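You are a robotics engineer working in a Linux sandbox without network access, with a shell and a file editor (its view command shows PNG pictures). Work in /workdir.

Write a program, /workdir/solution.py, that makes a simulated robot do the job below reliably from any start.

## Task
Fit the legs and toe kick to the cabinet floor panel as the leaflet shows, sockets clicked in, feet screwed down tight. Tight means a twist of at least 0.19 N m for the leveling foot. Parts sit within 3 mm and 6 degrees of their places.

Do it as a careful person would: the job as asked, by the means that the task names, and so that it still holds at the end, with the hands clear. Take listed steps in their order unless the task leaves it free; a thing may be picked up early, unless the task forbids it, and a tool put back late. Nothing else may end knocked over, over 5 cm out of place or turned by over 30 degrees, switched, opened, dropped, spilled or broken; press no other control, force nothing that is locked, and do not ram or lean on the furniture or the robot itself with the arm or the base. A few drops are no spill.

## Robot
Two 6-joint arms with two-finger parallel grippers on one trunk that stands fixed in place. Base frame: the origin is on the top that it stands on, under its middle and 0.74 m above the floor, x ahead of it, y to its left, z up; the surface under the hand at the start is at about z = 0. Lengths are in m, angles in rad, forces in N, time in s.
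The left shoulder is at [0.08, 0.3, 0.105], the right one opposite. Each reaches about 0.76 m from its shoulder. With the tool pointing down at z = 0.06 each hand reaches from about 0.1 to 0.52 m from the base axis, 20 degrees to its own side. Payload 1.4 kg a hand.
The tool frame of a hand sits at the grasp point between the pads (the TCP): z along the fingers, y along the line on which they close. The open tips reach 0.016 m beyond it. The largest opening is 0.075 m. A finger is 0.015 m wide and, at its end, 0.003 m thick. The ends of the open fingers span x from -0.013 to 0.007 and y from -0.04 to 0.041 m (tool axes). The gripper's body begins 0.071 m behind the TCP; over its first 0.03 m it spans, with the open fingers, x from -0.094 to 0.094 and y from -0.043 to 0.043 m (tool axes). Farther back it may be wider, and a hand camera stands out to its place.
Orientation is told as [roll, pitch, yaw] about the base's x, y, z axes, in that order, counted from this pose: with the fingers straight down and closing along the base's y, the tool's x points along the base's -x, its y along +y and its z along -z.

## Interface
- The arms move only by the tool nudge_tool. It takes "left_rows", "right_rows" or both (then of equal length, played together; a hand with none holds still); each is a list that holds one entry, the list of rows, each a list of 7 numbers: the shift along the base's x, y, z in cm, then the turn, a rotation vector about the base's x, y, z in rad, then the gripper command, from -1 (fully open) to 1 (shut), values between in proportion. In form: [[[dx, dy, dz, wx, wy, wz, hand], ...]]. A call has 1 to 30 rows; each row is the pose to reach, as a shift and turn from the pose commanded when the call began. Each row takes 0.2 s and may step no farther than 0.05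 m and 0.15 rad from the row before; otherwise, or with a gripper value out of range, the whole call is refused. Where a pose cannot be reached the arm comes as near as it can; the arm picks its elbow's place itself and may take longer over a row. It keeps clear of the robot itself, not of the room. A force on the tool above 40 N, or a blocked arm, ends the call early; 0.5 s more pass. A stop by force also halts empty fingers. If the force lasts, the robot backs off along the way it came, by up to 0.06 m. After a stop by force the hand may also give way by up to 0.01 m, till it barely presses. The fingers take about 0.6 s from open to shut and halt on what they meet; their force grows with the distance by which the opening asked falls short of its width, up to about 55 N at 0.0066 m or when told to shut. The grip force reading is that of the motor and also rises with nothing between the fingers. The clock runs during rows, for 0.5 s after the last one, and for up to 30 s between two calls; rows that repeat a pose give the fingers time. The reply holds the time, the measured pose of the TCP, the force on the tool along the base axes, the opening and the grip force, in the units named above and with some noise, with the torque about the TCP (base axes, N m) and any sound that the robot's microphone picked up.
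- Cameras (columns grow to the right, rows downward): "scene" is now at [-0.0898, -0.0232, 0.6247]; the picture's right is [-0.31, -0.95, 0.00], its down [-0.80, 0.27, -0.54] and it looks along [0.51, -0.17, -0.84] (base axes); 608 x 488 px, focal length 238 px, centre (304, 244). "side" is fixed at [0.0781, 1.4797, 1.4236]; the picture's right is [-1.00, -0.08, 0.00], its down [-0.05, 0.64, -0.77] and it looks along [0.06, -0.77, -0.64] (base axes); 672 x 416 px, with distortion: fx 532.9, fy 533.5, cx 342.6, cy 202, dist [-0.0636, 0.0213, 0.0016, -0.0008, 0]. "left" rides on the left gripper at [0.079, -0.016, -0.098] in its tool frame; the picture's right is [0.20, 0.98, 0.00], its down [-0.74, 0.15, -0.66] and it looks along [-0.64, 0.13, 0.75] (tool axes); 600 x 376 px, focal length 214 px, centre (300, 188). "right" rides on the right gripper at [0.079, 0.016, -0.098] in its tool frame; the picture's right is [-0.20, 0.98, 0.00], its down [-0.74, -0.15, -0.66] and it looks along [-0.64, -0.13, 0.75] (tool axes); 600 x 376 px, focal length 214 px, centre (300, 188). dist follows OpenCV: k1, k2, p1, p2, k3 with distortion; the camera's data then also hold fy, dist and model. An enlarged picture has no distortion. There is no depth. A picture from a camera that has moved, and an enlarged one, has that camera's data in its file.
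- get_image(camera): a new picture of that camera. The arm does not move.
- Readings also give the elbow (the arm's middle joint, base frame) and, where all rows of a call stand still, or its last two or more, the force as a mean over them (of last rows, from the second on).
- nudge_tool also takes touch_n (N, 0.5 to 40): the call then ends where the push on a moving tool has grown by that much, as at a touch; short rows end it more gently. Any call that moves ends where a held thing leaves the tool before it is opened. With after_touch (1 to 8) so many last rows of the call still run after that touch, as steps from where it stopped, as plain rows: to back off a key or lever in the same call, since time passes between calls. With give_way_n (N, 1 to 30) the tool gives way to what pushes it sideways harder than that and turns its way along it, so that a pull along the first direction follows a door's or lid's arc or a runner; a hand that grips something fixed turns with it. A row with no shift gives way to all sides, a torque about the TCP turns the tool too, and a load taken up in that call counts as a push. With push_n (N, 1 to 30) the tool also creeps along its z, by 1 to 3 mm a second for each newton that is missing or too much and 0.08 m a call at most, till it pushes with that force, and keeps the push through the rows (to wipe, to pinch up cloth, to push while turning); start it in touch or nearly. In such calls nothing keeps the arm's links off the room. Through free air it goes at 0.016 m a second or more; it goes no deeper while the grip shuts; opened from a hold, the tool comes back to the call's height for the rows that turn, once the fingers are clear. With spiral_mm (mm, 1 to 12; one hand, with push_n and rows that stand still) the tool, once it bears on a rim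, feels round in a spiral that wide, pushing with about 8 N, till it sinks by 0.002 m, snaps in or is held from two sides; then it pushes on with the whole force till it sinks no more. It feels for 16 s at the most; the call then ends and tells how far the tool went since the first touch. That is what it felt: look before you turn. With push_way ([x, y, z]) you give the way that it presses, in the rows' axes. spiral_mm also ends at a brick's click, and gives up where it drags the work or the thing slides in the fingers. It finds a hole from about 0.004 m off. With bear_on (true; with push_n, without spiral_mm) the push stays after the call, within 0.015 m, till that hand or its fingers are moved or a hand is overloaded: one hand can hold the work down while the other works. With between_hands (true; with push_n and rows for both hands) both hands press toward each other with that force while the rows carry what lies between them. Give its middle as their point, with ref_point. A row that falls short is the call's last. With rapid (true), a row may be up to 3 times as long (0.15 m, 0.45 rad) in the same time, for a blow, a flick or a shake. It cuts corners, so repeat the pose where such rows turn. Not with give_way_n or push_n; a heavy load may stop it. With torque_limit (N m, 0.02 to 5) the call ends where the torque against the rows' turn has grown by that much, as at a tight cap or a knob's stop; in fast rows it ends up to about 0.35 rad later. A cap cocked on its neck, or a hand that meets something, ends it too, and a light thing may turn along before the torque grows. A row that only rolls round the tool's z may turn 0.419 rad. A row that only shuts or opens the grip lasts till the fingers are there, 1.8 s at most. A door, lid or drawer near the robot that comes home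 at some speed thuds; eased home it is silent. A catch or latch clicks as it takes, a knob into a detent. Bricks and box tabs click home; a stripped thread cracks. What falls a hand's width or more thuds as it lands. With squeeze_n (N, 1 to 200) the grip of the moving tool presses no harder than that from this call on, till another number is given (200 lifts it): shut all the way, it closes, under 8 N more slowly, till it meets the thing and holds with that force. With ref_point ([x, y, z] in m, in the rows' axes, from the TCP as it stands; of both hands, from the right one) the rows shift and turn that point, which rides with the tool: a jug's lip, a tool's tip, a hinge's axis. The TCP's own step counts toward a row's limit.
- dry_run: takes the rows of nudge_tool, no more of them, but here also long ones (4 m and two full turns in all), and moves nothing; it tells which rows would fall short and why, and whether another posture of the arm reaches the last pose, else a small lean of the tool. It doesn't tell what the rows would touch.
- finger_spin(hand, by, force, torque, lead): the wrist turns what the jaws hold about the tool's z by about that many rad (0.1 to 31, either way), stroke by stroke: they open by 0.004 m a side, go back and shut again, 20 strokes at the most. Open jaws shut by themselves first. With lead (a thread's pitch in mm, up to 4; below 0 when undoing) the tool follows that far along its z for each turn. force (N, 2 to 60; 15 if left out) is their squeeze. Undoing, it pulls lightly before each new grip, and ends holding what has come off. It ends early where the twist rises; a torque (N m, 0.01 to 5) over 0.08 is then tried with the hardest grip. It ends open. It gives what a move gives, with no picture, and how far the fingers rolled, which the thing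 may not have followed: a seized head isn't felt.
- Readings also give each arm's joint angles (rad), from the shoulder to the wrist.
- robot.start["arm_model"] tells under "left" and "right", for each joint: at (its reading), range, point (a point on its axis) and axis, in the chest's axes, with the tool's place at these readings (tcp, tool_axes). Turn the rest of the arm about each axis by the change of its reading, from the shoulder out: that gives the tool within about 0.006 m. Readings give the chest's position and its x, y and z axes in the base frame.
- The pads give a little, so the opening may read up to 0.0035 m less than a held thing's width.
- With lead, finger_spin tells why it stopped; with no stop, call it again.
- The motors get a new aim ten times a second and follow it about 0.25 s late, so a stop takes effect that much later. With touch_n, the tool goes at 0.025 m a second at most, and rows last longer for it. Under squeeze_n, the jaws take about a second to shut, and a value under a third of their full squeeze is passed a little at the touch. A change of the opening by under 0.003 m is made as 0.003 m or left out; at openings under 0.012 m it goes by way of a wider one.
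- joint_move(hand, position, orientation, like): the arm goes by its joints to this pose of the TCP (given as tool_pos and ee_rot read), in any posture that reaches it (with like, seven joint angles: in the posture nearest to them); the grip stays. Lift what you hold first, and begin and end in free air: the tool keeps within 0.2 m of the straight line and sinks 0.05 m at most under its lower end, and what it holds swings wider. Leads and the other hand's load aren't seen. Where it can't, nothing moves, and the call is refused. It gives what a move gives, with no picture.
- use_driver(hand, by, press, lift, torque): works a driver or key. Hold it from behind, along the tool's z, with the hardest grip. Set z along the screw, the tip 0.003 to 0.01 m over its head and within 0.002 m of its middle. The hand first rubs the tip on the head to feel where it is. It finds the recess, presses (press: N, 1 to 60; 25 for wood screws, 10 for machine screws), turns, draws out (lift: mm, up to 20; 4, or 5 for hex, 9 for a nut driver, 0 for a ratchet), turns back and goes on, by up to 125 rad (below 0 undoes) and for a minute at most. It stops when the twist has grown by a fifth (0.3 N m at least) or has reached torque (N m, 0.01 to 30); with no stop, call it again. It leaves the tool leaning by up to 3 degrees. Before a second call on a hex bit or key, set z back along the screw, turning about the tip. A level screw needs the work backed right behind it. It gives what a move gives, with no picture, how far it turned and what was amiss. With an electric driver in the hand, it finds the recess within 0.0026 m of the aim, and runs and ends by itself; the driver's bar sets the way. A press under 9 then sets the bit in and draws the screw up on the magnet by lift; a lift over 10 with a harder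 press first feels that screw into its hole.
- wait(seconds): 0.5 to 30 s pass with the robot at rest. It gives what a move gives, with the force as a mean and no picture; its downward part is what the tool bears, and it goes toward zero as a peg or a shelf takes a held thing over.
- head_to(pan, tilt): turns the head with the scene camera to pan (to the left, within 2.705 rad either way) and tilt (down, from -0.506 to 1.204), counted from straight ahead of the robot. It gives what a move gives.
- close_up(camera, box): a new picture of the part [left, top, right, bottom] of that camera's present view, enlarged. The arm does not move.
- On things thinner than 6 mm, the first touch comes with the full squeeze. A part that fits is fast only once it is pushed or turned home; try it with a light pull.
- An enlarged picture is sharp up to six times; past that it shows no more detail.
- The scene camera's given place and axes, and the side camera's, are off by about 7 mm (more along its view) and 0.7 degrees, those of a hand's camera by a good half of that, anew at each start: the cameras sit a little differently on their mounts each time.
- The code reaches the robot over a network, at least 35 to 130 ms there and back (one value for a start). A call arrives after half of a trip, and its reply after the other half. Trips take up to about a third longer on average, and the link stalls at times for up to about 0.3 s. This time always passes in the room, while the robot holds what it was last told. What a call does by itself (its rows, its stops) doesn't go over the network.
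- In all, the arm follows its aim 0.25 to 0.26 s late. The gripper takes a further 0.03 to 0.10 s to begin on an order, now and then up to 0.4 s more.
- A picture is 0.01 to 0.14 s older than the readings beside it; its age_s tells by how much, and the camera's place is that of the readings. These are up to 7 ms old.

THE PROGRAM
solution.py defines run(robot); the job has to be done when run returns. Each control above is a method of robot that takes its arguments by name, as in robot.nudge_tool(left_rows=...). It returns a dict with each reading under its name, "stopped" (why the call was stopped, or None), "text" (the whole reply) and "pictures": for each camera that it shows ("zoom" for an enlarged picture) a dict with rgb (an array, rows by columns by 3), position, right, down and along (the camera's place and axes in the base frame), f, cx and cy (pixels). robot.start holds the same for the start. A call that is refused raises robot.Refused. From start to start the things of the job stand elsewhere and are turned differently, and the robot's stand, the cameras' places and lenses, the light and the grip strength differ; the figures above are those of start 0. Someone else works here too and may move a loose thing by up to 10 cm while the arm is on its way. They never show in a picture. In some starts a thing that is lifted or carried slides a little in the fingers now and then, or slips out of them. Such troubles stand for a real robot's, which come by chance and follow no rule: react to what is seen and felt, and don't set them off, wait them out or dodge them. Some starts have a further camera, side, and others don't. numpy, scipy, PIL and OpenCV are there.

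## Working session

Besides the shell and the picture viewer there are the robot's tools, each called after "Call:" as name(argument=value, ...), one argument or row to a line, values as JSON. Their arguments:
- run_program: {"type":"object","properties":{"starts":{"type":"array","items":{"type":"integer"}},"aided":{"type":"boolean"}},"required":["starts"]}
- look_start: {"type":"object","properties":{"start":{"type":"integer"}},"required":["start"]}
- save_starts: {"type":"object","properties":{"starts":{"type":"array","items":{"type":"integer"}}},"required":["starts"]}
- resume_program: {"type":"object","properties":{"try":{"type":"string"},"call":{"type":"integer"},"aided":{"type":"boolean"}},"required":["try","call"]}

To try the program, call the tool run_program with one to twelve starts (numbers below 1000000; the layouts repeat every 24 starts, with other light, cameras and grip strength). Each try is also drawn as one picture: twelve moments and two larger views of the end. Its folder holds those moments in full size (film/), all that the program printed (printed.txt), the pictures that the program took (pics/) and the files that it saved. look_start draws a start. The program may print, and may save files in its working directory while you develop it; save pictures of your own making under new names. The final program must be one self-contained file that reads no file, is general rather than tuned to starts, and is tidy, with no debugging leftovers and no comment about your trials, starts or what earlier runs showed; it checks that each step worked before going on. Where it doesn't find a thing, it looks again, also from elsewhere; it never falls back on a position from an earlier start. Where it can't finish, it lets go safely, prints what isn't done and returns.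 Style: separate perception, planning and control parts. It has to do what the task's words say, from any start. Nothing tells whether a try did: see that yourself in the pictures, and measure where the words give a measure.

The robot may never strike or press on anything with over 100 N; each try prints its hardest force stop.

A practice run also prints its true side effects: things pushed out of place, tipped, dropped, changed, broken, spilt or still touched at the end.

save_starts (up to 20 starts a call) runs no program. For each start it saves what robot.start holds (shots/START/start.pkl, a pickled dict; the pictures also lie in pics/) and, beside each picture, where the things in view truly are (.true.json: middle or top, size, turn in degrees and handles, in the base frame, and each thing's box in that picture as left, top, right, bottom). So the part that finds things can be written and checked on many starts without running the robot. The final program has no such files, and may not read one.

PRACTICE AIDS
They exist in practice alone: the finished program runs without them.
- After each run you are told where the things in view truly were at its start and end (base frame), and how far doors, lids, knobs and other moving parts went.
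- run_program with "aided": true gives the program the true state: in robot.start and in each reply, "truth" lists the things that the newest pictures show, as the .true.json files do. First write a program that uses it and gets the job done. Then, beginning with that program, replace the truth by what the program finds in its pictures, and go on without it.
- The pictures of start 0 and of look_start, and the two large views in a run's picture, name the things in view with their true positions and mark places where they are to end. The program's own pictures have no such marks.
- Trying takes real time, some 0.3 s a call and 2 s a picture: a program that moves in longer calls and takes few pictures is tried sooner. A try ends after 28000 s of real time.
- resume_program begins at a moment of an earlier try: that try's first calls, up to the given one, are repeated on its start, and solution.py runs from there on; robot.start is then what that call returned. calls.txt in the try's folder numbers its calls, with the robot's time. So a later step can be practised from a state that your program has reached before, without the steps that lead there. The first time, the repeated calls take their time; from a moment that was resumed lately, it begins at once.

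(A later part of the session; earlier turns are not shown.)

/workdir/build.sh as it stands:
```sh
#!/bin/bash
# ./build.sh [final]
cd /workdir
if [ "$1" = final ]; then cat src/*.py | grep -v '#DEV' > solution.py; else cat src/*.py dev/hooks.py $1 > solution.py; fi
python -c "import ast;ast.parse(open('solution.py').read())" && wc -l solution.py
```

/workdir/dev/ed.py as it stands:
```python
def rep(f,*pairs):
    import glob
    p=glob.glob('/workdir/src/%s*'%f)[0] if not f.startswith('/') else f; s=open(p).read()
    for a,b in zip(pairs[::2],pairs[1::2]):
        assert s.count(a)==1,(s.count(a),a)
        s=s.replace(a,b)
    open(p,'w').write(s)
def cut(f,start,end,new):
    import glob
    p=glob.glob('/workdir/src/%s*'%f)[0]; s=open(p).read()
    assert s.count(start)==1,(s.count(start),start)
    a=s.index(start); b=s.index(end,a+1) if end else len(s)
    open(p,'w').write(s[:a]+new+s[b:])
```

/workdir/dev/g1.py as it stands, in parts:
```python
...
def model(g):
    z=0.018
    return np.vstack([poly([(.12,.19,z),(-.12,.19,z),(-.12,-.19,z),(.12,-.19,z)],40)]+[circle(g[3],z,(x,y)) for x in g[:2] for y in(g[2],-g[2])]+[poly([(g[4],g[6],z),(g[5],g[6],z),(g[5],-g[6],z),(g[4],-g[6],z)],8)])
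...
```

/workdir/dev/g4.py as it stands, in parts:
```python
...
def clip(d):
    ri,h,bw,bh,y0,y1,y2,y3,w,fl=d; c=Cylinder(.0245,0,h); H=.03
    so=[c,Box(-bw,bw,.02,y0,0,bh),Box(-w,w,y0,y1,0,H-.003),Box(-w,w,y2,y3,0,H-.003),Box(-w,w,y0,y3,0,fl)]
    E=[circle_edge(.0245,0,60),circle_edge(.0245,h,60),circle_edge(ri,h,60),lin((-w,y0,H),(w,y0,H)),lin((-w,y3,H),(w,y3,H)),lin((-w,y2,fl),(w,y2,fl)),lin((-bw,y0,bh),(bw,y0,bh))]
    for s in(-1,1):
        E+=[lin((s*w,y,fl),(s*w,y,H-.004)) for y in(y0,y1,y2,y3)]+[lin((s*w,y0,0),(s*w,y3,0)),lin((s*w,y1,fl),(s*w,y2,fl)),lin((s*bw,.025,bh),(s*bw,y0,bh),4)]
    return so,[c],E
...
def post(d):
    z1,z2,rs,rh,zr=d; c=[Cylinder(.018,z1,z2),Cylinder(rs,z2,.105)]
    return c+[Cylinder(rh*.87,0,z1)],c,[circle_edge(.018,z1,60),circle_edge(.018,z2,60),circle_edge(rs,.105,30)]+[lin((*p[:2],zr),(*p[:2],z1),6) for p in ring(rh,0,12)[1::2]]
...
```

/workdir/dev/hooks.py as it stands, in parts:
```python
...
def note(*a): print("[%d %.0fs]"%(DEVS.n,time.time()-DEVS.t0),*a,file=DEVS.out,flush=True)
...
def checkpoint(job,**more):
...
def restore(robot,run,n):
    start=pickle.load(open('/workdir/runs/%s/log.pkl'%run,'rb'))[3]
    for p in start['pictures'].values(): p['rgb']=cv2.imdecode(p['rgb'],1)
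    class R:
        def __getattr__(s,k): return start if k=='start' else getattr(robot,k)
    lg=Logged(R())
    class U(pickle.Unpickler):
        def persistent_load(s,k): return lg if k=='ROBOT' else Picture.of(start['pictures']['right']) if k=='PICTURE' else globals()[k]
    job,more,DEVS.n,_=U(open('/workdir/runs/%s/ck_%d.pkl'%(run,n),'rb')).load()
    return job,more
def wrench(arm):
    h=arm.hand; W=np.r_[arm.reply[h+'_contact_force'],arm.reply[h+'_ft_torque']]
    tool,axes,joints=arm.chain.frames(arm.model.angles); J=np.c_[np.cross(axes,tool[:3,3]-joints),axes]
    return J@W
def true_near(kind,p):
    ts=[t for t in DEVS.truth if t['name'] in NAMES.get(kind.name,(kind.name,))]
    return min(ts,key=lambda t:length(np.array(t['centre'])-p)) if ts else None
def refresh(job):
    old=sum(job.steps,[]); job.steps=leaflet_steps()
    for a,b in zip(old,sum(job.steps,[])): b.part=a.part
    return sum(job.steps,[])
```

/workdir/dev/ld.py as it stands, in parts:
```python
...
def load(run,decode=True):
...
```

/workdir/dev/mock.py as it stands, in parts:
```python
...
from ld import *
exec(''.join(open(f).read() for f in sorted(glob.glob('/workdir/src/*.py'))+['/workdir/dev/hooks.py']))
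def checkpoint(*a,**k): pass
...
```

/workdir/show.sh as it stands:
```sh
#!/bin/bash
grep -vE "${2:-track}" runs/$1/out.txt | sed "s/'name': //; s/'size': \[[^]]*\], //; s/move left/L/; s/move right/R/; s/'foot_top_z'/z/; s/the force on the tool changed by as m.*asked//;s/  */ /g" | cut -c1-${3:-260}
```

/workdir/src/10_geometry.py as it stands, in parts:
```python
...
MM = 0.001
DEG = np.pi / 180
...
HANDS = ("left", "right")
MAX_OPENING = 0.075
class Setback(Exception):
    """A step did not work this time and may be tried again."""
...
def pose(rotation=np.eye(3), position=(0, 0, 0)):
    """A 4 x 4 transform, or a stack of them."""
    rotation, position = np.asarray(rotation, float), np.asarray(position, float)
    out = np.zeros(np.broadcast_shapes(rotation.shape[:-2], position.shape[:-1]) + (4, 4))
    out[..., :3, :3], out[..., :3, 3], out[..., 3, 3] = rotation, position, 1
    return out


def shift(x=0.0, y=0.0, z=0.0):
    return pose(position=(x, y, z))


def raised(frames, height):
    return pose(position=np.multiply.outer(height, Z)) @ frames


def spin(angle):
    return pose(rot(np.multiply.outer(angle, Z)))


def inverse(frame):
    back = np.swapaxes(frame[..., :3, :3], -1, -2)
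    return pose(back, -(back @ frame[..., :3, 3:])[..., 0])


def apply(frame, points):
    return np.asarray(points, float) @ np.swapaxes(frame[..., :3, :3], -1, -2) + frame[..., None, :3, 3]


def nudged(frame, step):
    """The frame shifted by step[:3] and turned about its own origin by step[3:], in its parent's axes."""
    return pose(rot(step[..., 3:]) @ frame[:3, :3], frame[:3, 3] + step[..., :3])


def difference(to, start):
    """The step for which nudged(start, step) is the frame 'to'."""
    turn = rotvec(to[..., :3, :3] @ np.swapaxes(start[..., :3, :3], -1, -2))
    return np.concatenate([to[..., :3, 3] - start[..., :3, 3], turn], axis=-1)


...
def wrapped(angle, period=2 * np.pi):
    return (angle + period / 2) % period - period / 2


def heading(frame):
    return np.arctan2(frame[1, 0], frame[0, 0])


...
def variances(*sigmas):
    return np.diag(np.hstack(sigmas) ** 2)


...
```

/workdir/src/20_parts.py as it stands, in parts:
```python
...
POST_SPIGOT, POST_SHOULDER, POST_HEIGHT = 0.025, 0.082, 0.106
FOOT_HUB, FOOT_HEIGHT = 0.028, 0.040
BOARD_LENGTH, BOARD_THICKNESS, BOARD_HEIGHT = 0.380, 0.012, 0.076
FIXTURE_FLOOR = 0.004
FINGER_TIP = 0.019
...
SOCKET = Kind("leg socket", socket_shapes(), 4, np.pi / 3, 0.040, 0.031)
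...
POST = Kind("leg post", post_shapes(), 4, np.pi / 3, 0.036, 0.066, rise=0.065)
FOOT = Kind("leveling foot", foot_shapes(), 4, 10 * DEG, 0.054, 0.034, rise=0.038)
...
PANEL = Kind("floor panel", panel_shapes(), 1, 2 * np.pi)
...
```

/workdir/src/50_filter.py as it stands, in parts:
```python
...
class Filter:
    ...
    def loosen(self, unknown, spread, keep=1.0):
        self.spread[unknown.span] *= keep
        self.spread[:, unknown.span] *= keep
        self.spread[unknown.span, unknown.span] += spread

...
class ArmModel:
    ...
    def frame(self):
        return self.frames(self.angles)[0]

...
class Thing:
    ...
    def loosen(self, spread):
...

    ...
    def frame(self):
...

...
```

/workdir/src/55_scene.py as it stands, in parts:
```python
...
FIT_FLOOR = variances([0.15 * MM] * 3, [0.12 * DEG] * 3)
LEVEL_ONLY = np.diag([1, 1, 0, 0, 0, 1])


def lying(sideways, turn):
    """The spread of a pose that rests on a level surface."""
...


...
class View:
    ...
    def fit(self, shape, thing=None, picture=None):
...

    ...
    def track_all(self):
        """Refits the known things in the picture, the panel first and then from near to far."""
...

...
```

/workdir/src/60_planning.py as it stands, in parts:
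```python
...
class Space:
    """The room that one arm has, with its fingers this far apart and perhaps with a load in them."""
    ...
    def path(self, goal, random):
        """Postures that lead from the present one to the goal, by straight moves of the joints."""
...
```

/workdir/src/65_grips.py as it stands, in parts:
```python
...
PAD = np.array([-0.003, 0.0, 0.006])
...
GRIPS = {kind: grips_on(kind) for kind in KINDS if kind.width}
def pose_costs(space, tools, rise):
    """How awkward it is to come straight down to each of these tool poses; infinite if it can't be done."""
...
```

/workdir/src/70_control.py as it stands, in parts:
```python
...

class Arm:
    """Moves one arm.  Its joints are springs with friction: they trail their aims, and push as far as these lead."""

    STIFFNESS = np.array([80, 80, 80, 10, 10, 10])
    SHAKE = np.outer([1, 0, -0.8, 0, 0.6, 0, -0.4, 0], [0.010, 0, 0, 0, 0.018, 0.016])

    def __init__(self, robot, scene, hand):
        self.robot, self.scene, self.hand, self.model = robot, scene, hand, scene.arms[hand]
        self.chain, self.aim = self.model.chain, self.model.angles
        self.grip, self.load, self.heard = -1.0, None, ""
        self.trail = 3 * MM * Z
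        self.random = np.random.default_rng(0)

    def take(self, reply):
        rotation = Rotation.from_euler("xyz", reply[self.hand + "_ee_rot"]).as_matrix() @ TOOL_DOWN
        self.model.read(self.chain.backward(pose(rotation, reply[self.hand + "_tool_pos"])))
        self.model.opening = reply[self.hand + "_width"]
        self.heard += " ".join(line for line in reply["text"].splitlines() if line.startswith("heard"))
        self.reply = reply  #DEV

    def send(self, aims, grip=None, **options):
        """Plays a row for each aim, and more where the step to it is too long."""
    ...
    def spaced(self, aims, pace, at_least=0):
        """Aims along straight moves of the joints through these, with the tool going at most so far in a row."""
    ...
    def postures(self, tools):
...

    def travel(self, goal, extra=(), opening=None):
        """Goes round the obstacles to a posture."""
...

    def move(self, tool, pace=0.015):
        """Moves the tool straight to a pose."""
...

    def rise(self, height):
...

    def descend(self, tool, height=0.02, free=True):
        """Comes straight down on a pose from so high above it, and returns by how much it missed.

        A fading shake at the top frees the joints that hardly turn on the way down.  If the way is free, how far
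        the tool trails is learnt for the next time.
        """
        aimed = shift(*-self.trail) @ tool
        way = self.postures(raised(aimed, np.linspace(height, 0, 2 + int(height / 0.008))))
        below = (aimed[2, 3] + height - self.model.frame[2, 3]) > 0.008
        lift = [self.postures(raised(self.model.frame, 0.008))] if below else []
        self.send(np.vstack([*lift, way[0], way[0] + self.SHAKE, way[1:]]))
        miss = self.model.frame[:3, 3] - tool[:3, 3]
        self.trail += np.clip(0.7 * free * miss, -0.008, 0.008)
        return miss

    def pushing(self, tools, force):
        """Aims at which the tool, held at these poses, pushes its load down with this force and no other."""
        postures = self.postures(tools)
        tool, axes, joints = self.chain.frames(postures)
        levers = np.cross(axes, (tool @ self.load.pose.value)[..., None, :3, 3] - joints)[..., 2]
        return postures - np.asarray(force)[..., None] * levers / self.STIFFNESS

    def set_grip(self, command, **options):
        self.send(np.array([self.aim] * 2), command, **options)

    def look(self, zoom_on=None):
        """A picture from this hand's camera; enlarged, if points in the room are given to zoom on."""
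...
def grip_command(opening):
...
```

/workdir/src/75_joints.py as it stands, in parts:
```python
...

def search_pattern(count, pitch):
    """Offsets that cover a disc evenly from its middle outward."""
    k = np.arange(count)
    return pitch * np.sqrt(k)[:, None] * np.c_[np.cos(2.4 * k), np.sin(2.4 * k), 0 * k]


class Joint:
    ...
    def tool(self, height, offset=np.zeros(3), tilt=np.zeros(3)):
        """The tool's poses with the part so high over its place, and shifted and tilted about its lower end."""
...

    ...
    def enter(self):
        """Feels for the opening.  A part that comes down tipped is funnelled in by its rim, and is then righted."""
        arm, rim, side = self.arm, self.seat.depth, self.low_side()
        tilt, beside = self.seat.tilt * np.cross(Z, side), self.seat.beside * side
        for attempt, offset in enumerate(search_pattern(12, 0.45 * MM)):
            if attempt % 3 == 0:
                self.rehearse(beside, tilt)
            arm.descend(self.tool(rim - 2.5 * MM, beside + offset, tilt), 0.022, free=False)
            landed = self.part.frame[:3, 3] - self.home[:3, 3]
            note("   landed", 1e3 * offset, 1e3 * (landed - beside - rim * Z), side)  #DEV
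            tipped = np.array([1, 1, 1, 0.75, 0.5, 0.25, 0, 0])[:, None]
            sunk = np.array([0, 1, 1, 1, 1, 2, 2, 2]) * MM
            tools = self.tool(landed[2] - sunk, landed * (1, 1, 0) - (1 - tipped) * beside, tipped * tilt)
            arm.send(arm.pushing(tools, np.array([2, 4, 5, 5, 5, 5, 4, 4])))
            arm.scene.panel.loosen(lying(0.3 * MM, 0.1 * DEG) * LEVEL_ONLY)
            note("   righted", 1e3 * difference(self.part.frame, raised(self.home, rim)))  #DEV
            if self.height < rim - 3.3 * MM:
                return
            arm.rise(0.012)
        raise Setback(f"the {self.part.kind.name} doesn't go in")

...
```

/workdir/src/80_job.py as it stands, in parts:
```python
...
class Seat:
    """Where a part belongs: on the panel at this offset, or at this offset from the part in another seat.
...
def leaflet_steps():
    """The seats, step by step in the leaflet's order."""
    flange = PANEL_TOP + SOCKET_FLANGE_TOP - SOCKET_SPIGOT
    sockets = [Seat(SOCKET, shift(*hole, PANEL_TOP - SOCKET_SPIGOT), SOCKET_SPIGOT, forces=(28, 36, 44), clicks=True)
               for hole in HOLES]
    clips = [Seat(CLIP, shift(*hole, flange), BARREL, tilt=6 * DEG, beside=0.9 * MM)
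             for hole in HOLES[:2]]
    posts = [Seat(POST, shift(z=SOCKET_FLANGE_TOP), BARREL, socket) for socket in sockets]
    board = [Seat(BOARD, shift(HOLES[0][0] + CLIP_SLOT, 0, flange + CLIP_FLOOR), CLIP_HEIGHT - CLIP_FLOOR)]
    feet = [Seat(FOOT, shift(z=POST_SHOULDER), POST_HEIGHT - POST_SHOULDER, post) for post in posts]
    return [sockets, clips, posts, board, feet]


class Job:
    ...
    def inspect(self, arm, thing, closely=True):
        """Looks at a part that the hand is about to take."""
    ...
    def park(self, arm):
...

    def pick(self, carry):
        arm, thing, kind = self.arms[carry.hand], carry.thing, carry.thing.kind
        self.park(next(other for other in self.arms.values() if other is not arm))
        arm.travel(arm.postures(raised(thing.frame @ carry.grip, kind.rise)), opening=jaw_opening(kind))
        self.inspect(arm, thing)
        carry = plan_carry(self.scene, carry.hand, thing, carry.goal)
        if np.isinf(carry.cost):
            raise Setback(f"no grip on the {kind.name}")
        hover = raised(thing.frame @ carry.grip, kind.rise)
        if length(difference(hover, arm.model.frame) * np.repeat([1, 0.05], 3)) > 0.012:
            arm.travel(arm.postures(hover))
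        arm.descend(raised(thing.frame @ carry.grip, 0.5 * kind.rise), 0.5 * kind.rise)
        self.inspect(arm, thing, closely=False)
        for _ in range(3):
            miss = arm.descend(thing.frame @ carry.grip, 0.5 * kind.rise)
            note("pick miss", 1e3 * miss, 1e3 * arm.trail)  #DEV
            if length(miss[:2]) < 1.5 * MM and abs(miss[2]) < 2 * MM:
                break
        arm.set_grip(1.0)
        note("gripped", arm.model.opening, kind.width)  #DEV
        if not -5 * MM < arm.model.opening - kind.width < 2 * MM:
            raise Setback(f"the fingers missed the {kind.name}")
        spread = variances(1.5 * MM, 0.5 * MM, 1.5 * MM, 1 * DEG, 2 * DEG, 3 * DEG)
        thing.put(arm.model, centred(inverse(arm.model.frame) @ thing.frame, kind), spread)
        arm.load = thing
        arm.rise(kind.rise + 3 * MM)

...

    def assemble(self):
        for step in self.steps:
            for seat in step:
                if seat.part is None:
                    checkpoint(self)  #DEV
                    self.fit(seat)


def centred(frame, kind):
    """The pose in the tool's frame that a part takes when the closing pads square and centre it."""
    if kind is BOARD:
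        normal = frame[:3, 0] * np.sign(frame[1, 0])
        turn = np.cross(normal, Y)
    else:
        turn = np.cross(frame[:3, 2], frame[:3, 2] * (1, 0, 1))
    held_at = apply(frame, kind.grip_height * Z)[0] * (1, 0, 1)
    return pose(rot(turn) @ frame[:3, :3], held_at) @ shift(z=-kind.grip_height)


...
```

```bash
cd /workdir; ./show.sh 029_start1 'try|FOUND|missing|mount|track' 170 | tail -75
```

```text
[147 0s] #############..............................................#############
[148 1s] R t 274.0 tool [354. -54.8 197.6] lead [ -6 8 -13 9 -11 -8] F [-7.5, -2.6, -6.4] T [0.03, -0.09, -0.08] w 0.0522 
[149 3s] R t 275.4 tool [361.8 -39. 179.7] lead [ -2 13 -18 13 -6 -7] F [-8.7, -3.6, -5.3] T [-0.05, -0.05, -0.08] w 0.0519 
[150 5s] R t 278.3 tool [364.4 -37.4 164.9] lead [ 0 -10 16 -10 1 0] F [5.4, 3.1, 4.2] T [-0.09, 0.03, 0.02] w 0.0519 
[151 8s] R t 281.5 tool [362.8 -38.6 165.3] lead [ 0 -12 7 -8 0 1] F [6.5, 2.6, 3.7] T [-0.04, 0.11, -0.02] w 0.0519 
[152 11s] R t 284.7 tool [363.5 -38.8 166.8] lead [ 0 -13 0 -4 -1 -5] F [5.4, 3.3, 3.9] T [-0.05, 0.09, -0.04] w 0.0519 
[153 14s] R t 287.9 tool [362.9 -37.5 168.9] lead [ -2 -17 5 -9 0 0] F [6.1, 2.5, 3.5] T [0.02, 0.07, 0.01] w 0.0519 
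[156 18s] R t 291.7 tool [364.5 -37.5 165.7] lead [ -2 -14 13 -9 -3 -1] F [6.1, 3.3, 4.2] T [-0.03, 0.0, 0.03] w 0.0519 
[156 18s] landed [ 0.81 -0. 24.16 -8.31 7.62 -0.12]
[157 20s] R t 292.8 tool [362. -39.9 157. ] lead [-2 -3 9 -8 6 -1] F [4.3, 1.5, 1.6] T [0.02, 0.08, 0.03] w 0.0519 
[157 20s] push 3 [ -2.23 -3.03 15.42 -25.06 21.39 -0.44]
[158 21s] R t 294.0 tool [365.6 -38.5 149.7] lead [ 0 13 20 13 20 0] F [2.1, 2.0, 5.1] T [0.0, -0.03, -0.01] w 0.0519 
[158 21s] push 6 [ 2.03 -1.32 8.16 -15.69 4.04 -0.19]
[159 22s] in TRUE [0.356, -0.035, 0.133] 43.0 0 {z: [0.113, 0.153]}
[160 28s] R t 298.3 tool [357.6 -32.5 149.4] lead [ 2 24 -5 15 1 22] F [1.2, 0.4, 3.4] T [0.02, 0.04, 0.09] w 0.0522 
[160 28s] turned 0 h 7.898815992668936 [-0.09 -1.18 -1.1 -0.31 0.17 -0.05]
[161 29s] held TRUE [0.354, -0.036, 0.132] -81.0 1 {z: [0.112, 0.153]}
[162 30s] R t 299.4 tool [358.9 -33.7 147.8] lead [ 3 4 -11 7 4 3] F [-1.9, -3.1, -3.2] T [0.06, 0.03, 0.05] w 0.0722 
[163 32s] R t 303.7 tool [362.4 -37.3 150.3] lead [ -4 12 -14 13 -4 -5] F [-8.2, -4.1, -5.3] T [0.08, -0.05, 0.03] w 0.0722 
[164 32s] back TRUE [0.355, -0.036, 0.132] -80.0 0 {z: [0.112, 0.152]}
[165 34s] R t 305.5 tool [362.7 -37.3 150.6] lead [ -4 11 -11 11 -4 -4] F [-4.0, -2.0, 1.3] T [-0.02, -0.08, -0.01] w 0.0531 
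[166 40s] R t 309.6 tool [359.2 -33.7 149.2] lead [ 3 24 -3 16 -8 17] F [-2.4, -5.1, 0.5] T [0.03, 0.03, 0.08] w 0.0531 
[166 40s] turned 1 h 7.766662288119452 [-0.83 -0.42 0.93 1.28 0.3 -0.31]
[167 40s] held TRUE [0.354, -0.036, 0.131] 156.0 1 {z: [0.111, 0.152]}
[168 41s] R t 310.7 tool [359.1 -33.7 150.7] lead [ 3 7 -5 3 4 8] F [-2.4, -4.9, -3.2] T [0.07, -0.04, 0.06] w 0.0719 
[169 43s] R t 314.9 tool [362.1 -38.2 150.5] lead [ -4 17 -20 16 -8 -8] F [-8.4, -3.6, -4.7] T [-0.03, -0.1, -0.08] w 0.0719 
[170 44s] back TRUE [0.355, -0.036, 0.131] 157.0 0 {z: [0.111, 0.151]}
[171 46s] R t 316.7 tool [363.1 -37.5 150.9] lead [-2 9 -8 8 -1 -1] F [-3.9, -2.3, -0.3] T [0.03, -0.07, 0.01] w 0.0522 
[172 52s] R t 320.9 tool [358.8 -33.8 149.8] lead [ 2 25 -3 13 -10 12] F [0.5, -0.8, 3.0] T [0.03, 0.01, 0.05] w 0.0522 
[172 52s] turned 2 h 8.384963703931117 [-0.31 -1.12 -0.76 -0. 0.24 -0.07]
[173 53s] held TRUE [0.354, -0.036, 0.13] 33.0 1 {z: [0.11, 0.151]}
[174 54s] R t 322.0 tool [359.1 -33.5 150.5] lead [ 2 12 -16 14 2 5] F [-3.3, -5.3, -3.5] T [0.07, -0.07, 0.06] w 0.0722 
[175 56s] R t 326.2 tool [362. -37.4 151.1] lead [-6 10 -9 7 -7 -5] F [-7.5, -2.6, -4.7] T [0.01, -0.08, -0.07] w 0.0722 
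[176 56s] back TRUE [0.355, -0.036, 0.13] 34.0 0 {z: [0.11, 0.15]}
[177 57s] R t 327.5 tool [362. -37.5 151.1] lead [ -6 11 -10 8 -7 -7] F [-4.1, -1.1, 0.8] T [-0.01, -0.08, 0.04] w 0.0531 
[178 63s] R t 331.7 tool [359.9 -32.9 149.8] lead [ 3 20 3 13 -8 11] F [-3.4, -6.5, 0.8] T [0.07, -0.01, 0.08] w 0.0531 
[178 63s] turned 3 h 8.358647288136428 [-1. -0.66 1.13 1.62 0.36 -0.36]
[179 63s] held TRUE [0.354, -0.036, 0.129] -89.0 0 {z: [0.109, 0.149]}
[180 64s] R t 332.8 tool [359.1 -33.2 150.6] lead [ 2 8 -8 7 4 4] F [-2.8, -4.2, -2.4] T [0.06, -0.02, 0.01] w 0.0722 
[181 67s] R t 337.1 tool [362.2 -38.4 150.3] lead [ -5 14 -17 13 -11 -9] F [-8.8, -4.0, -4.5] T [0.02, -0.11, -0.11] w 0.0722 
[182 67s] back TRUE [0.355, -0.036, 0.129] -89.0 0 {z: [0.109, 0.149]}
[183 68s] R t 338.4 tool [363. -38.2 150.6] lead [ -3 10 -12 10 -6 -2] F [-1.8, -0.2, -0.1] T [-0.05, -0.03, -0.02] w 0.0525 
[184 74s] R t 342.5 tool [358.6 -33.7 149.4] lead [ 4 26 -7 17 -5 16] F [-5.3, -8.2, 0.5] T [0.04, -0.05, 0.12] w 0.0525 
[184 74s] turned 4 h 7.956476985461272 [-0.98 -0.67 1.71 2.24 0.37 -0.5 ]
[185 74s] held TRUE [0.354, -0.037, 0.128] 148.0 1 {z: [0.108, 0.149]}
[186 75s] R t 343.6 tool [358.5 -33.7 149.4] lead [ 3 10 -15 9 5 1] F [0.5, -1.5, -1.1] T [0.05, 0.08, 0.08] w 0.0716 
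[187 78s] R t 347.8 tool [362.6 -37.9 150.4] lead [ -3 11 -11 10 -6 -7] F [-5.6, -1.9, -4.2] T [-0.04, -0.06, -0.06] w 0.0716 
[188 78s] back TRUE [0.355, -0.036, 0.128] 149.0 0 {z: [0.108, 0.148]}
[189 80s] R t 349.6 tool [362.6 -37.9 150.5] lead [ -4 13 -14 13 -7 -8] F [-1.9, -0.5, 0.3] T [-0.05, -0.09, 0.03] w 0.0528 
[190 86s] R t 353.9 tool [358.8 -33.4 149.2] lead [ 2 26 -7 18 -10 12] F [-0.7, -3.0, 0.7] T [0.08, 0.01, 0.15] w 0.0528 
[190 86s] turned 5 h 7.7089227499826665 [-0.56 -0.42 0.29 0.58 0.22 -0.24]
[191 86s] held TRUE [0.354, -0.036, 0.127] 25.0 1 {z: [0.107, 0.147]}
[192 87s] R t 355.0 tool [359.2 -33.5 149.6] lead [ 2 9 -12 10 2 6] F [-2.7, -5.2, -3.1] T [0.07, -0.01, 0.01] w 0.0719 
[193 90s] R t 359.2 tool [362.7 -38.3 150.7] lead [ -4 11 -9 8 -11 -8] F [-9.7, -3.5, -6.0] T [-0.02, -0.15, -0.11] w 0.0719 
[194 90s] back TRUE [0.355, -0.036, 0.127] 26.0 0 {z: [0.107, 0.147]}
[195 92s] R t 361.0 tool [363.1 -38.4 150.6] lead [ -4 10 -8 7 -11 -7] F [-2.0, -0.6, 0.1] T [-0.05, -0.05, -0.02] w 0.0528 
[196 97s] R t 365.1 tool [358.2 -33.7 149.8] lead [ 2 29 -8 17 -6 13] F [1.1, 1.0, 3.9] T [0.03, 0.02, 0.12] w 0.0528 
[196 97s] turned 6 h 8.324253306588078 [ 0.14 -1.37 -1.33 -0.42 0.11 -0.05]
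[197 98s] held TRUE [0.354, -0.037, 0.126] -98.0 1 {z: [0.105, 0.147]}
[198 99s] R t 366.2 tool [358.7 -33.8 150.1] lead [ 3 10 -14 11 6 11] F [-2.5, -4.9, -2.7] T [0.01, -0.01, 0.03] w 0.0719 
[199 101s] R t 370.4 tool [361.6 -38. 151.1] lead [ -5 15 -16 11 -6 -11] F [-5.9, -2.4, -3.4] T [0.0, -0.12, -0.09] w 0.0719 
[200 102s] back TRUE [0.355, -0.036, 0.126] -97.0 0 {z: [0.106, 0.146]}
[201 104s] R t 371.9 tool [361.5 -38. 151.1] lead [ -5 11 -11 6 -6 -7] F [-4.3, -1.8, 0.3] T [-0.01, -0.06, -0.03] w 0.0525 
[202 109s] R t 376.1 tool [359.3 -33.1 149.7] lead [ 4 32 -15 28 -4 11] F [-1.6, -3.9, -1.0] T [0.11, -0.02, 0.09] w 0.0525 
[202 109s] turned 7 h 8.274155493511806 [-0.67 0.1 0.95 0.87 0.17 -0.21]
[203 110s] held TRUE [0.354, -0.036, 0.125] 141.0 0 {z: [0.105, 0.145]}
[204 111s] R t 377.2 tool [359.1 -33.9 149.8] lead [ 4 8 -11 8 4 6] F [-3.3, -4.8, -3.7] T [0.03, -0.04, 0.05] w 0.0716 
[205 113s] R t 381.5 tool [362.4 -37.9 150.4] lead [ -6 12 -14 12 -11 -5] F [-9.7, -3.8, -5.2] T [0.0, -0.13, -0.08] w 0.0716 
[206 114s] back TRUE [0.355, -0.036, 0.125] 141.0 0 {z: [0.105, 0.145]}
[207 115s] R t 382.8 tool [362.1 -37. 150.6] lead [ -6 12 -14 13 -5 -5] F [-3.1, -0.7, -0.2] T [-0.01, -0.07, -0.01] w 0.0531 
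[207 115s] checkpoint 207 ['arm', 'h', 'lo', 'hi', 'G']
```

```bash
cd /workdir
cat > dev/x.py <<'EOF'
def run(robot):
    job,more=restore(robot,'029_start1',207); refresh(job)
    arm=more['arm']; seat=job.steps[4][0]; thing=arm.load; scene=job.scene
    h,lo,hi,G=[more[k] for k in('h','lo','hi','G')]
    home=scene.panel.frame@seat.on_panel
    def tr(tag):
        v=arm.look(); t=true_near(FOOT,home[:3,3]); p=true_near(POST,home[:3,3]); q=true_near(PANEL,home[:3,3]); note(tag,'TRUE',t['centre'],t['yaw'],t.get('tilt'),p['yaw'],q and (q['centre'],q['yaw']))
    def tools(psi,h): return raised(home@spin(psi),h)@G
    def yaw(): return wrapped(heading(inverse(home)@thing.frame)-lo+0.5)-0.5+lo
    for s in range(2):
      for k,psi in enumerate(np.arange(hi-0.12,lo,-0.12)):
        arm.send(arm.pushing(tools(np.array([psi]),h),1.0))
        note('T',s,'aim %.0f at %.1f'%(psi/DEG,yaw()/DEG),np.round(wrench(arm),2),'lead',np.round(1e3*(arm.aim-arm.model.angles)).astype(int),arm.reply['right_ft_torque'],arm.heard)
        if k%3==2: tr('   ')
        if 'crack' in arm.heard: return
      psi=np.linspace(hi,lo,18)
      arm.send(arm.postures(tools(np.array([lo,lo]),h)),grip_command(0.072))
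      arm.send(arm.postures(tools(psi[::-1],h)))
      tr('back')
      arm.set_grip(1.0)
EOF
./build.sh dev/x.py
```

```text
1887 solution.py
```

Call:
resume_program(
  try="029_start1",
  call=207,
  aided=true,
)

```text
start 1: the program ran to its end; ended at 426 s after 56 calls; force stops 0; side effects: base foot2 is still touched; picture: runs/030_start1/film.png
truly, at the start (base frame, m): leg post middle [0.21, -0.425, 0.057], turned -90.0 degrees; leg post middle [0.28, -0.425, 0.057], turned -90.0 degrees; leg post middle [0.35, -0.425, 0.057], turned -90.0 degrees; leg post middle [0.42, -0.425, 0.057], turned -90.0 degrees; kick board clip middle [0.399, 0.171, 0.015], turned -74.0 degrees; kick board clip middle [0.392, 0.279, 0.015], turned -89.0 degrees; toe kick board middle [0.365, 0.08, 0.042], turned 0.0 degrees; leg socket middle [0.149, 0.159, 0.019], turned -90.0 degrees; leveling foot middle [0.113, -0.508, 0.02], turned -76.0 degrees; leg socket middle [0.195, 0.249, 0.019], turned -96.0 degrees; leveling foot middle [0.109, -0.594, 0.02], turned -56.0 degrees; leg socket middle [0.285, 0.158, 0.019], turned -79.0 degrees; leveling foot middle [0.378, -0.549, 0.02], turned -77.0 degrees; leg socket middle [0.289, 0.273, 0.019], turned -31.0 degrees; leveling foot middle [0.264, -0.51, 0.02], turned -72.0 degrees; screw box middle [0.358, -0.891, 0.238], turned -86.0 degrees
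truly, at the end (base frame, m): leg post middle [0.21, -0.425, 0.057], turned -90.0 degrees; leg post middle [0.354, -0.035, 0.075], turned -156.0 degrees; kick board clip middle [0.399, 0.171, 0.015], turned -74.0 degrees; kick board clip middle [0.392, 0.279, 0.015], turned -89.0 degrees; toe kick board middle [0.365, 0.08, 0.042], turned 0.0 degrees; leg socket middle [0.354, -0.306, 0.027], turned 150.0 degrees; leveling foot middle [0.113, -0.508, 0.02], turned -76.0 degrees; leg socket middle [0.195, 0.249, 0.019], turned -96.0 degrees; leveling foot middle [0.109, -0.594, 0.02], turned -56.0 degrees; leg socket middle [0.285, 0.158, 0.019], turned -79.0 degrees; leveling foot middle [0.353, -0.035, 0.125], turned -83.0 degrees; leg socket middle [0.355, -0.035, 0.027], turned 144.0 degrees; leveling foot middle [0.264, -0.51, 0.02], turned -72.0 degrees; cabinet floor panel middle [0.3, -0.17, 0.009], turned -90.0 degrees; cabinet base leaflet middle [0.583, -0.187, 0.133], turned -94.0 degrees
```

```bash
cd /workdir; ./show.sh 030_start1 'try|FOUND|missing|mount|track| move ' 170 | tail -75
```

```text
[208 1s] T 0 aim 413 at 413.8 [ 0.19 -0.66 -0.83 -0.33 -0.22 -0.06] lead [-2 0 11 -5 10 10] [-0.01, 0.1, 0.08] 
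[209 2s] T 0 aim 406 at 406.4 [-0.99 -2.25 -3.87 -2.23 0.04 -0.38] lead [ 4 5 4 5 19 2] [-0.08, 0.16, 0.13] 
[210 3s] T 0 aim 399 at 400.1 [-0.56 -1.31 -2.51 -1.52 0.06 -0.28] lead [ 4 -2 13 -3 22 12] [-0.08, 0.11, 0.13] 
[211 4s] TRUE [0.355, -0.036, 0.125] 123.0 1 -34.0 ([0.3, -0.17, 0.009], -90.0)
[212 5s] T 0 aim 392 at 392.9 [-0.77 -1.07 -1.09 -0.28 0.19 -0.17] lead [ 3 -3 14 0 17 6] [-0.04, 0.12, 0.15] 
[213 6s] T 0 aim 386 at 386.2 [-0.74 -1.16 -2.4 -1.46 0.13 -0.22] lead [ 3 -2 14 1 15 7] [-0.03, 0.18, 0.12] 
[214 7s] T 0 aim 379 at 379.2 [-0.49 -1.17 -1.65 -0.74 0.09 -0.16] lead [ 3 -2 13 4 13 6] [-0.05, 0.13, 0.12] 
[215 8s] TRUE [0.354, -0.036, 0.125] 102.0 0 -34.0 ([0.3, -0.17, 0.009], -90.0)
[216 9s] T 0 aim 372 at 372.3 [-0.8 -1.5 -2.36 -1.22 0.23 -0.17] lead [ 3 -3 15 3 12 6] [-0.03, 0.12, 0.08] 
[217 10s] T 0 aim 365 at 365.6 [-0.6 -1.27 -2.12 -1.1 0.25 -0.21] lead [ 3 1 10 9 14 7] [-0.13, 0.1, 0.12] 
[218 11s] T 0 aim 358 at 358.5 [-0.21 -0.08 0.25 0.2 -0.01 -0.1 ] lead [ 4 -1 13 6 10 6] [0.17, -0.04, 0.12] 
[219 12s] TRUE [0.354, -0.036, 0.125] 82.0 0 -34.0 ([0.3, -0.17, 0.009], -90.0)
[220 13s] T 0 aim 351 at 352.0 [-0.54 -0.65 -0.74 -0.3 0.16 -0.18] lead [ 7 6 2 17 16 13] [0.06, 0.04, 0.16] 
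[221 15s] T 0 aim 344 at 345.2 [-0.39 -0.07 0.99 0.96 0.11 -0.19] lead [ 4 13 -9 25 12 15] [0.07, 0.0, 0.14] 
[222 16s] T 0 aim 337 at 338.5 [-0.28 -0.48 1.24 1.43 0.04 -0.28] lead [ 2 16 -13 29 6 18] [0.14, -0.01, 0.22] 
[223 16s] TRUE [0.354, -0.036, 0.124] 61.0 1 -35.0 ([0.3, -0.17, 0.009], -90.0)
[224 17s] T 0 aim 331 at 331.7 [-0.41 -0.36 0.36 0.52 0.13 -0.3 ] lead [ 5 16 -14 30 11 21] [0.11, -0.03, 0.26] 
[225 18s] T 0 aim 324 at 325.4 [-0.8 -0.62 0.23 0.57 0.39 -0.46] lead [ 4 17 -15 33 9 32] [0.06, -0.07, 0.35] 
[226 20s] T 0 aim 317 at 318.7 [-0.66 -0.74 1.3 1.68 0.25 -0.64] lead [ 3 13 -12 30 7 36] [0.16, -0.06, 0.46] 
[227 20s] TRUE [0.354, -0.035, 0.124] 42.0 0 -37.0 ([0.3, -0.17, 0.009], -90.0)
[228 21s] T 0 aim 310 at 311.8 [-0.69 -0.54 1.47 1.75 0.29 -0.68] lead [ 3 16 -16 32 3 38] [0.12, -0.07, 0.46] 
[229 23s] T 0 aim 303 at 305.1 [-0.92 -0.36 1.74 1.97 0.39 -0.77] lead [ 2 11 -8 27 1 41] [0.09, -0.05, 0.49] 
[230 24s] T 0 aim 296 at 298.4 [-0.79 -0.5 1.48 1.81 0.39 -0.76] lead [ 0 22 -25 37 -3 44] [0.1, -0.1, 0.52] 
[231 24s] TRUE [0.354, -0.035, 0.124] 22.0 1 -51.0 ([0.3, -0.17, 0.009], -90.0)
[234 28s] back TRUE [0.354, -0.035, 0.124] 30.0 1 -43.0 ([0.3, -0.17, 0.009], -90.0)
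[236 30s] T 1 aim 413 at 413.9 [-0.27 -2.21 -3.36 -1.77 -0.24 -0.36] lead [ 2 3 10 -8 11 17] [-0.11, 0.17, 0.2] 
[237 31s] T 1 aim 406 at 408.4 [-0.82 -2.14 -3.61 -2.04 0.11 -0.67] lead [ 5 4 8 -11 24 42] [-0.15, 0.13, 0.46] 
[238 32s] T 1 aim 399 at 401.8 [-0.27 -0.59 -1.11 -0.63 0.02 -0.52] lead [ 2 0 13 -13 23 43] [-0.01, 0.12, 0.51] 
[239 33s] TRUE [0.354, -0.035, 0.124] 11.0 1 -61.0 ([0.3, -0.17, 0.009], -90.0)
[240 34s] T 1 aim 392 at 394.9 [-0.08 -1.27 -1.84 -0.86 -0.17 -0.46] lead [ 3 0 13 -9 25 41] [0.0, 0.18, 0.48] 
[241 35s] T 1 aim 386 at 388.2 [-0.21 -1.29 -2.37 -1.4 -0.07 -0.58] lead [ 2 -1 15 -7 26 43] [0.0, 0.1, 0.51] 
[242 36s] T 1 aim 379 at 381.7 [-0.47 -1.78 -2.65 -1.26 -0.1 -0.5 ] lead [ 1 1 13 -3 26 47] [0.03, 0.29, 0.52] 
[243 37s] TRUE [0.354, -0.034, 0.124] -9.0 1 -81.0 ([0.3, -0.17, 0.009], -90.0)
[244 38s] T 1 aim 372 at 374.8 [-0.26 -1.53 -2.49 -1.34 -0.03 -0.53] lead [ 2 1 13 -1 27 47] [0.0, 0.12, 0.5] 
[245 39s] T 1 aim 365 at 367.7 [-0.14 -1.26 -2.08 -1.12 -0. -0.53] lead [-1 1 13 2 21 43] [-0.05, 0.09, 0.51] 
[246 40s] T 1 aim 358 at 361.2 [-0.12 -0.65 -1.8 -1.35 0.05 -0.59] lead [ 3 1 14 3 24 51] [0.03, -0.07, 0.55] 
[247 41s] TRUE [0.354, -0.033, 0.125] -29.0 1 -102.0 ([0.3, -0.17, 0.009], -90.0)
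[248 42s] T 1 aim 351 at 354.3 [ 0. -0.44 0.11 0.29 0.01 -0.58] lead [ 4 4 9 9 24 52] [0.07, -0.12, 0.57] 
[249 43s] T 1 aim 344 at 347.3 [-0.01 -0.7 0.65 0.96 -0.01 -0.57] lead [ 2 13 -4 21 22 48] [0.11, -0.11, 0.55] 
[250 44s] T 1 aim 337 at 340.2 [ 0.06 -0.68 0.35 0.67 -0.01 -0.54] lead [ 1 17 -10 27 16 47] [0.1, -0.11, 0.52] 
[251 45s] TRUE [0.354, -0.034, 0.124] -50.0 1 -123.0 ([0.3, -0.17, 0.009], -90.0)
[252 46s] T 1 aim 331 at 333.2 [-0.26 -0.44 1.39 1.53 0.07 -0.64] lead [ -2 17 -13 31 10 43] [0.14, -0.07, 0.55] 
[253 47s] T 1 aim 324 at 326.7 [ 0.27 -0.42 -0.54 -0.31 -0.1 -0.43] lead [ 2 20 -15 34 15 53] [0.09, -0.03, 0.52] 
[254 48s] T 1 aim 317 at 319.5 [-0.58 -0.39 1. 1.16 0.3 -0.64] lead [ 2 24 -23 39 11 49] [0.08, -0.1, 0.5] 
[255 48s] TRUE [0.355, -0.035, 0.124] -71.0 0 -143.0 ([0.3, -0.17, 0.009], -90.0)
[256 49s] T 1 aim 310 at 312.3 [-0.63 -0.57 1.52 1.8 0.35 -0.77] lead [ 3 17 -11 29 7 47] [0.1, -0.15, 0.55] 
[257 50s] T 1 aim 303 at 305.5 [-0.23 -0.29 -0.32 -0.18 0.27 -0.45] lead [ 2 18 -14 30 1 48] [0.03, -0.09, 0.5] 
[258 51s] T 1 aim 296 at 298.5 [-0.99 -0.63 1.37 1.76 0.5 -0.72] lead [ 1 11 -4 21 1 46] [0.12, -0.15, 0.48] 
[259 52s] TRUE [0.356, -0.035, 0.124] -92.0 1 -164.0 ([0.3, -0.17, 0.009], -90.0)
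[262 56s] back TRUE [0.355, -0.035, 0.124] -84.0 0 -157.0 ([0.3, -0.17, 0.009], -90.0)
```

```bash
cd /workdir
cat > /tmp/e.py <<'EOF'
import sys; sys.path.insert(0,'dev')
from ed import *
rep('20','''FOOT_HUB, FOOT_HEIGHT = 0.028, 0.040
''','''FOOT_HUB, FOOT_HEIGHT = 0.028, 0.040
THREAD_LENGTH, THREAD_PITCH = 0.009, 0.003
''')
open('src/65_grips.py','a').write('''

def plan_strokes(scene, foot):
    """The hand and the grips, from the first to the last, of the longest stroke that screws a foot down."""
    grips, own = GRIPS[FOOT]
    options = []
    for hand in HANDS:
        space = Space(scene, hand, MAX_OPENING, but=[foot], alone=True)
        costs = pose_costs(space, foot.frame @ shift(z=-THREAD_LENGTH) @ grips, THREAD_LENGTH + 0.02) + own
        for first, leaning in np.argwhere(np.isfinite(costs)):
            turns = (first - np.arange(len(grips))) % len(grips)
            turns = turns[:np.isinf(costs[turns, leaning]).argmax()]
            options.append((len(turns) - 0.6 * costs[turns, leaning].mean(), len(turns), hand, grips[first, leaning]))
    _, count, hand, grip = max(options, key=lambda option: option[0], default=(0, 0, None, None))
    if count < 4:
        raise Setback("no hand can turn the foot")
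    return hand, grip, (count - 1) * 2 * np.pi / len(grips)
''')
rep('70','''        self.trail = 3 * MM * Z
''','''        self.trail, self.twist = np.r_[3 * MM * Z, 0, 0, 0], 0.0
''','''        self.model.opening = reply[self.hand + "_width"]
''','''        self.model.opening, self.twist = reply[self.hand + "_width"], reply[self.hand + "_ft_torque"][2]
''','''        aimed = shift(*-self.trail) @ tool
''','''        aimed = nudged(tool, -self.trail)
''','''        miss = self.model.frame[:3, 3] - tool[:3, 3]
        self.trail += np.clip(0.7 * free * miss, -0.008, 0.008)
        return miss
''','''        miss = difference(self.model.frame, tool)
        self.trail += free * np.clip(np.repeat([0.7, 0.5], 3) * miss, -TRAIL_STEP, TRAIL_STEP)
        return miss
''','''        levers = np.cross(axes, (tool @ self.load.pose.value)[..., None, :3, 3] - joints)[..., 2]
''','''        levers = np.cross(axes, apply(tool, [self.load.pose.value[:3, 3] if self.load else PAD]) - joints)[..., 2]
''','pushes its load down with','pushes down with','''class Arm:
''','''TRAIL_STEP = np.repeat([8 * MM, 1.5 * DEG], 3)


class Arm:
''','''    def set_grip(''','''    def holds(self, kind):
        return -5 * MM < self.model.opening - kind.width < 2.5 * MM

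    def set_grip(''')
open('src/75_joints.py','a').write('''

class Thread:
    """Screws a foot down its stud stroke by stroke, in short steps near the end, till the wrist feels it tight."""

    TIGHT = 0.28
    GAP = 0.072

    def __init__(self, arm, foot, post, grip, sweep):
        self.arm, self.foot, self.post, self.grip, self.sweep = arm, foot, post, grip, sweep
        self.running, self.strained = [0.12], 0.0

    @property
    def height(self):
        return (inverse(self.post.pose.value) @ self.foot.pose.value)[2, 3] - POST_SHOULDER

    def tools(self, angles):
        """The tool's poses so far into a stroke."""
        upright = pose(self.arm.scene.panel.frame[:3, :3], self.foot.frame[:3, 3])
        return upright @ spin(-angles) @ self.grip

    def turn(self, start, end):
        """Turns the gripped foot on, and returns by how much the twist exceeds that of a running thread."""
        angles = np.linspace(start, end, 1 + int(np.ceil((end - start) / 0.13)))[1:]
        self.arm.send(self.arm.pushing(raised(self.tools(angles), -angles * THREAD_PITCH / (2 * np.pi)), 2.0))
        excess = self.arm.twist - np.median(self.running)
        if excess < 0.1:
            self.running.append(self.arm.twist)
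        self.strained = self.strained + end - start if excess > 0.7 * self.TIGHT else 0.0
        note("   turned", round(end, 2), "h %.1f" % (1e3 * self.height), self.arm.twist, round(excess, 2), self.arm.heard)  #DEV
        return excess

    def stroke(self):
        """Returns the angle that the foot was turned by, and whether it is tight."""
        angle, step = 0.0, self.sweep if self.height > 3.5 * MM else 0.2
        while angle < self.sweep - 1e-6:
            start, angle = angle, min(self.sweep, angle + step)
            excess = self.turn(start, angle)
            if excess > self.TIGHT or self.strained > 0.5:
                return angle, True
            step = float(np.clip(self.TIGHT + 0.03 - excess, 0.06, 0.2))
        return angle, False

    def tighten(self):
        arm = self.arm
        for _ in range(int(45 / self.sweep)):
            arm.set_grip(1.0)
            if not arm.holds(FOOT):
                raise Setback("the fingers missed the foot")
            angle, tight = self.stroke()
            arm.send(arm.postures(self.tools(np.array([angle] * 2))), grip_command(self.GAP))
            self.foot.pose.value = raised(self.foot.pose.value, -angle * THREAD_PITCH / (2 * np.pi))
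            self.foot.loosen(variances(0.2 * MM, 0.2 * MM, 0.7 * MM, 0, 0, 0))
            arm.scene.panel.loosen(JOLT)
            if tight:
                return
            arm.send(arm.spaced(arm.postures(self.tools(np.linspace(angle, 0, 9))), 0.035))
            arm.look().track_all()
        raise Setback("the foot doesn't get tight")
''')
rep('75','lying(0.3 * MM, 0.1 * DEG) * LEVEL_ONLY','JOLT','''def search_pattern(''','''JOLT = variances(0.3 * MM, 0.3 * MM, 0, 0, 0, 0.1 * DEG)


def search_pattern(''')
rep('55','''LEVEL_ONLY = np.diag([1, 1, 0, 0, 0, 1])
''','')
rep('80','''    feet = [Seat(FOOT, shift(z=POST_SHOULDER), POST_HEIGHT - POST_SHOULDER, post) for post in posts]
''','''    thread_top = POST_SHOULDER + THREAD_LENGTH
    feet = [Seat(FOOT, shift(z=thread_top), POST_HEIGHT - thread_top, post, forces=(7, 12)) for post in posts]
''','''        if not -5 * MM < arm.model.opening - kind.width < 2 * MM:
''','''        if not arm.holds(kind):
''')
cut('80','    def assemble(','def centred','''    def screw_down(self, seat):
        foot, panel = seat.part, self.scene.panel
        foot.pose.value = shift(*foot.pose.value[:3, 3])
        hand, grip, sweep = plan_strokes(self.scene, foot)
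        arm = self.arms[hand]
        thread = Thread(arm, foot, seat.under.part, grip, sweep)
        self.make_way(arm)
        arm.travel(arm.postures(raised(thread.tools(0.0), 0.02)), opening=thread.GAP)
        self.inspect(arm, foot, closely=False)
        arm.move(thread.tools(0.0))
        thread.tighten()
        arm.rise(0.022)

    def assemble(self):
        for step in self.steps:
            for seat in step:
                if seat.part is None:
                    checkpoint(self)  #DEV
                    self.fit(seat)
                if seat.kind is FOOT:
                    checkpoint(self)  #DEV
                    self.screw_down(seat)


''')
rep('80','''    def pick(self, carry):
''','''    def make_way(self, arm):
        self.park(next(other for other in self.arms.values() if other is not arm))

    def pick(self, carry):
''','''        self.park(next(other for other in self.arms.values() if other is not arm))
        arm.travel(arm.postures(raised(thing''','''        self.make_way(arm)
        arm.travel(arm.postures(raised(thing''')
rep('/workdir/dev/hooks.py','''    return job,more
''','''    for a in job.arms.values(): a.trail=np.r_[a.trail,0,0,0][:6]
    return job,more
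''')
EOF
python /tmp/e.py
cat > dev/x.py <<'EOF'
def run(robot):
    job,more=restore(robot,'023_start1',123); refresh(job)
    job.assemble()
EOF
./build.sh dev/x.py; sed -n 1,14p src/55_scene.py
```

```text
1976 solution.py


# ======================================================================================
# Perception: the scene, and what one picture tells about it
# ======================================================================================

CELL = 0.04
CELLS = np.array(list(itertools.product(np.arange(-0.1, 0.66, CELL), np.arange(-0.7, 0.71, CELL), [0.0])))
FIT_FLOOR = variances([0.15 * MM] * 3, [0.12 * DEG] * 3)


def lying(sideways, turn):
    """The spread of a pose that rests on a level surface."""
    return variances(sideways, sideways, 0.3 * MM, 0.2 * DEG, 0.2 * DEG, turn)
```

Call:
resume_program(
  try="023_start1",
  call=123,
  aided=true,
)

```text
start 1: the program crashed; ended at 1302 s after 618 calls; force stops 0; side effects: none; picture: runs/031_start1/film.png
truly, at the start (base frame, m): leg post middle [0.21, -0.425, 0.057], turned -90.0 degrees; leg post middle [0.28, -0.425, 0.057], turned -90.0 degrees; leg post middle [0.35, -0.425, 0.057], turned -90.0 degrees; leg post middle [0.42, -0.425, 0.057], turned -90.0 degrees; kick board clip middle [0.399, 0.171, 0.015], turned -74.0 degrees; kick board clip middle [0.392, 0.279, 0.015], turned -89.0 degrees; toe kick board middle [0.365, 0.08, 0.042], turned 0.0 degrees; leg socket middle [0.149, 0.159, 0.019], turned -90.0 degrees; leveling foot middle [0.113, -0.508, 0.02], turned -76.0 degrees; leg socket middle [0.195, 0.249, 0.019], turned -96.0 degrees; leveling foot middle [0.109, -0.594, 0.02], turned -56.0 degrees; leg socket middle [0.285, 0.158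, 0.019], turned -79.0 degrees; leveling foot middle [0.378, -0.549, 0.02], turned -77.0 degrees; leg socket middle [0.289, 0.273, 0.019], turned -31.0 degrees; leveling foot middle [0.264, -0.51, 0.02], turned -72.0 degrees; screw box middle [0.358, -0.891, 0.238], turned -86.0 degrees
truly, at the end (base frame, m): leg post middle [0.224, -0.306, 0.075], turned 29.0 degrees; leg post middle [0.225, -0.036, 0.075], turned -33.0 degrees; leg post middle [0.355, -0.306, 0.075], turned -26.0 degrees; leg post middle [0.355, -0.036, 0.075], turned -27.0 degrees; kick board clip middle [0.37, -0.306, 0.038], turned -90.0 degrees; kick board clip middle [0.37, -0.036, 0.038], turned -90.0 degrees; toe kick board middle [0.4, -0.171, 0.062], turned 90.0 degrees; leg socket middle [0.355, -0.306, 0.027], turned 150.0 degrees; leveling foot middle [0.225, -0.036, 0.124], turned 112.0 degrees; leg socket middle [0.225, -0.306, 0.027], turned 149.0 degrees; leveling foot middle [0.355, -0.306, 0.124], turned 91.0 degrees; leg socket middle [0.225, -0.036, 0.027], turned -91.0 degrees; leveling foot middle [0.355, -0.036, 0.124], turned -40.0 degrees; leg socket middle [0.355, -0.036, 0.027], turned -90.0 degrees; leveling foot middle [0.264, -0.51, 0.02], turned -72.0 degrees; cabinet floor panel middle [0.3, -0.171, 0.009], turned -90.0 degrees
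Traceback (most recent call last):
  File "solution.py", line 1976, in run
    job.assemble()
    ~~~~~~~~~~~~^^
  File "solution.py", line 1882, in assemble
    self.fit(seat)
    ~~~~~~~~^^^^^^
  File "solution.py", line 1844, in fit
    carry = plan_fitting(self.scene, loose, panel.frame @ seat.on_panel)
  File "solution.py", line 1376, in plan_fitting
    direct = min((plan_carry(scene, hand, thing, goal) for hand in HANDS for thing in things), key=lambda c: c.cost)
ValueError: min() iterable argument is empty
```

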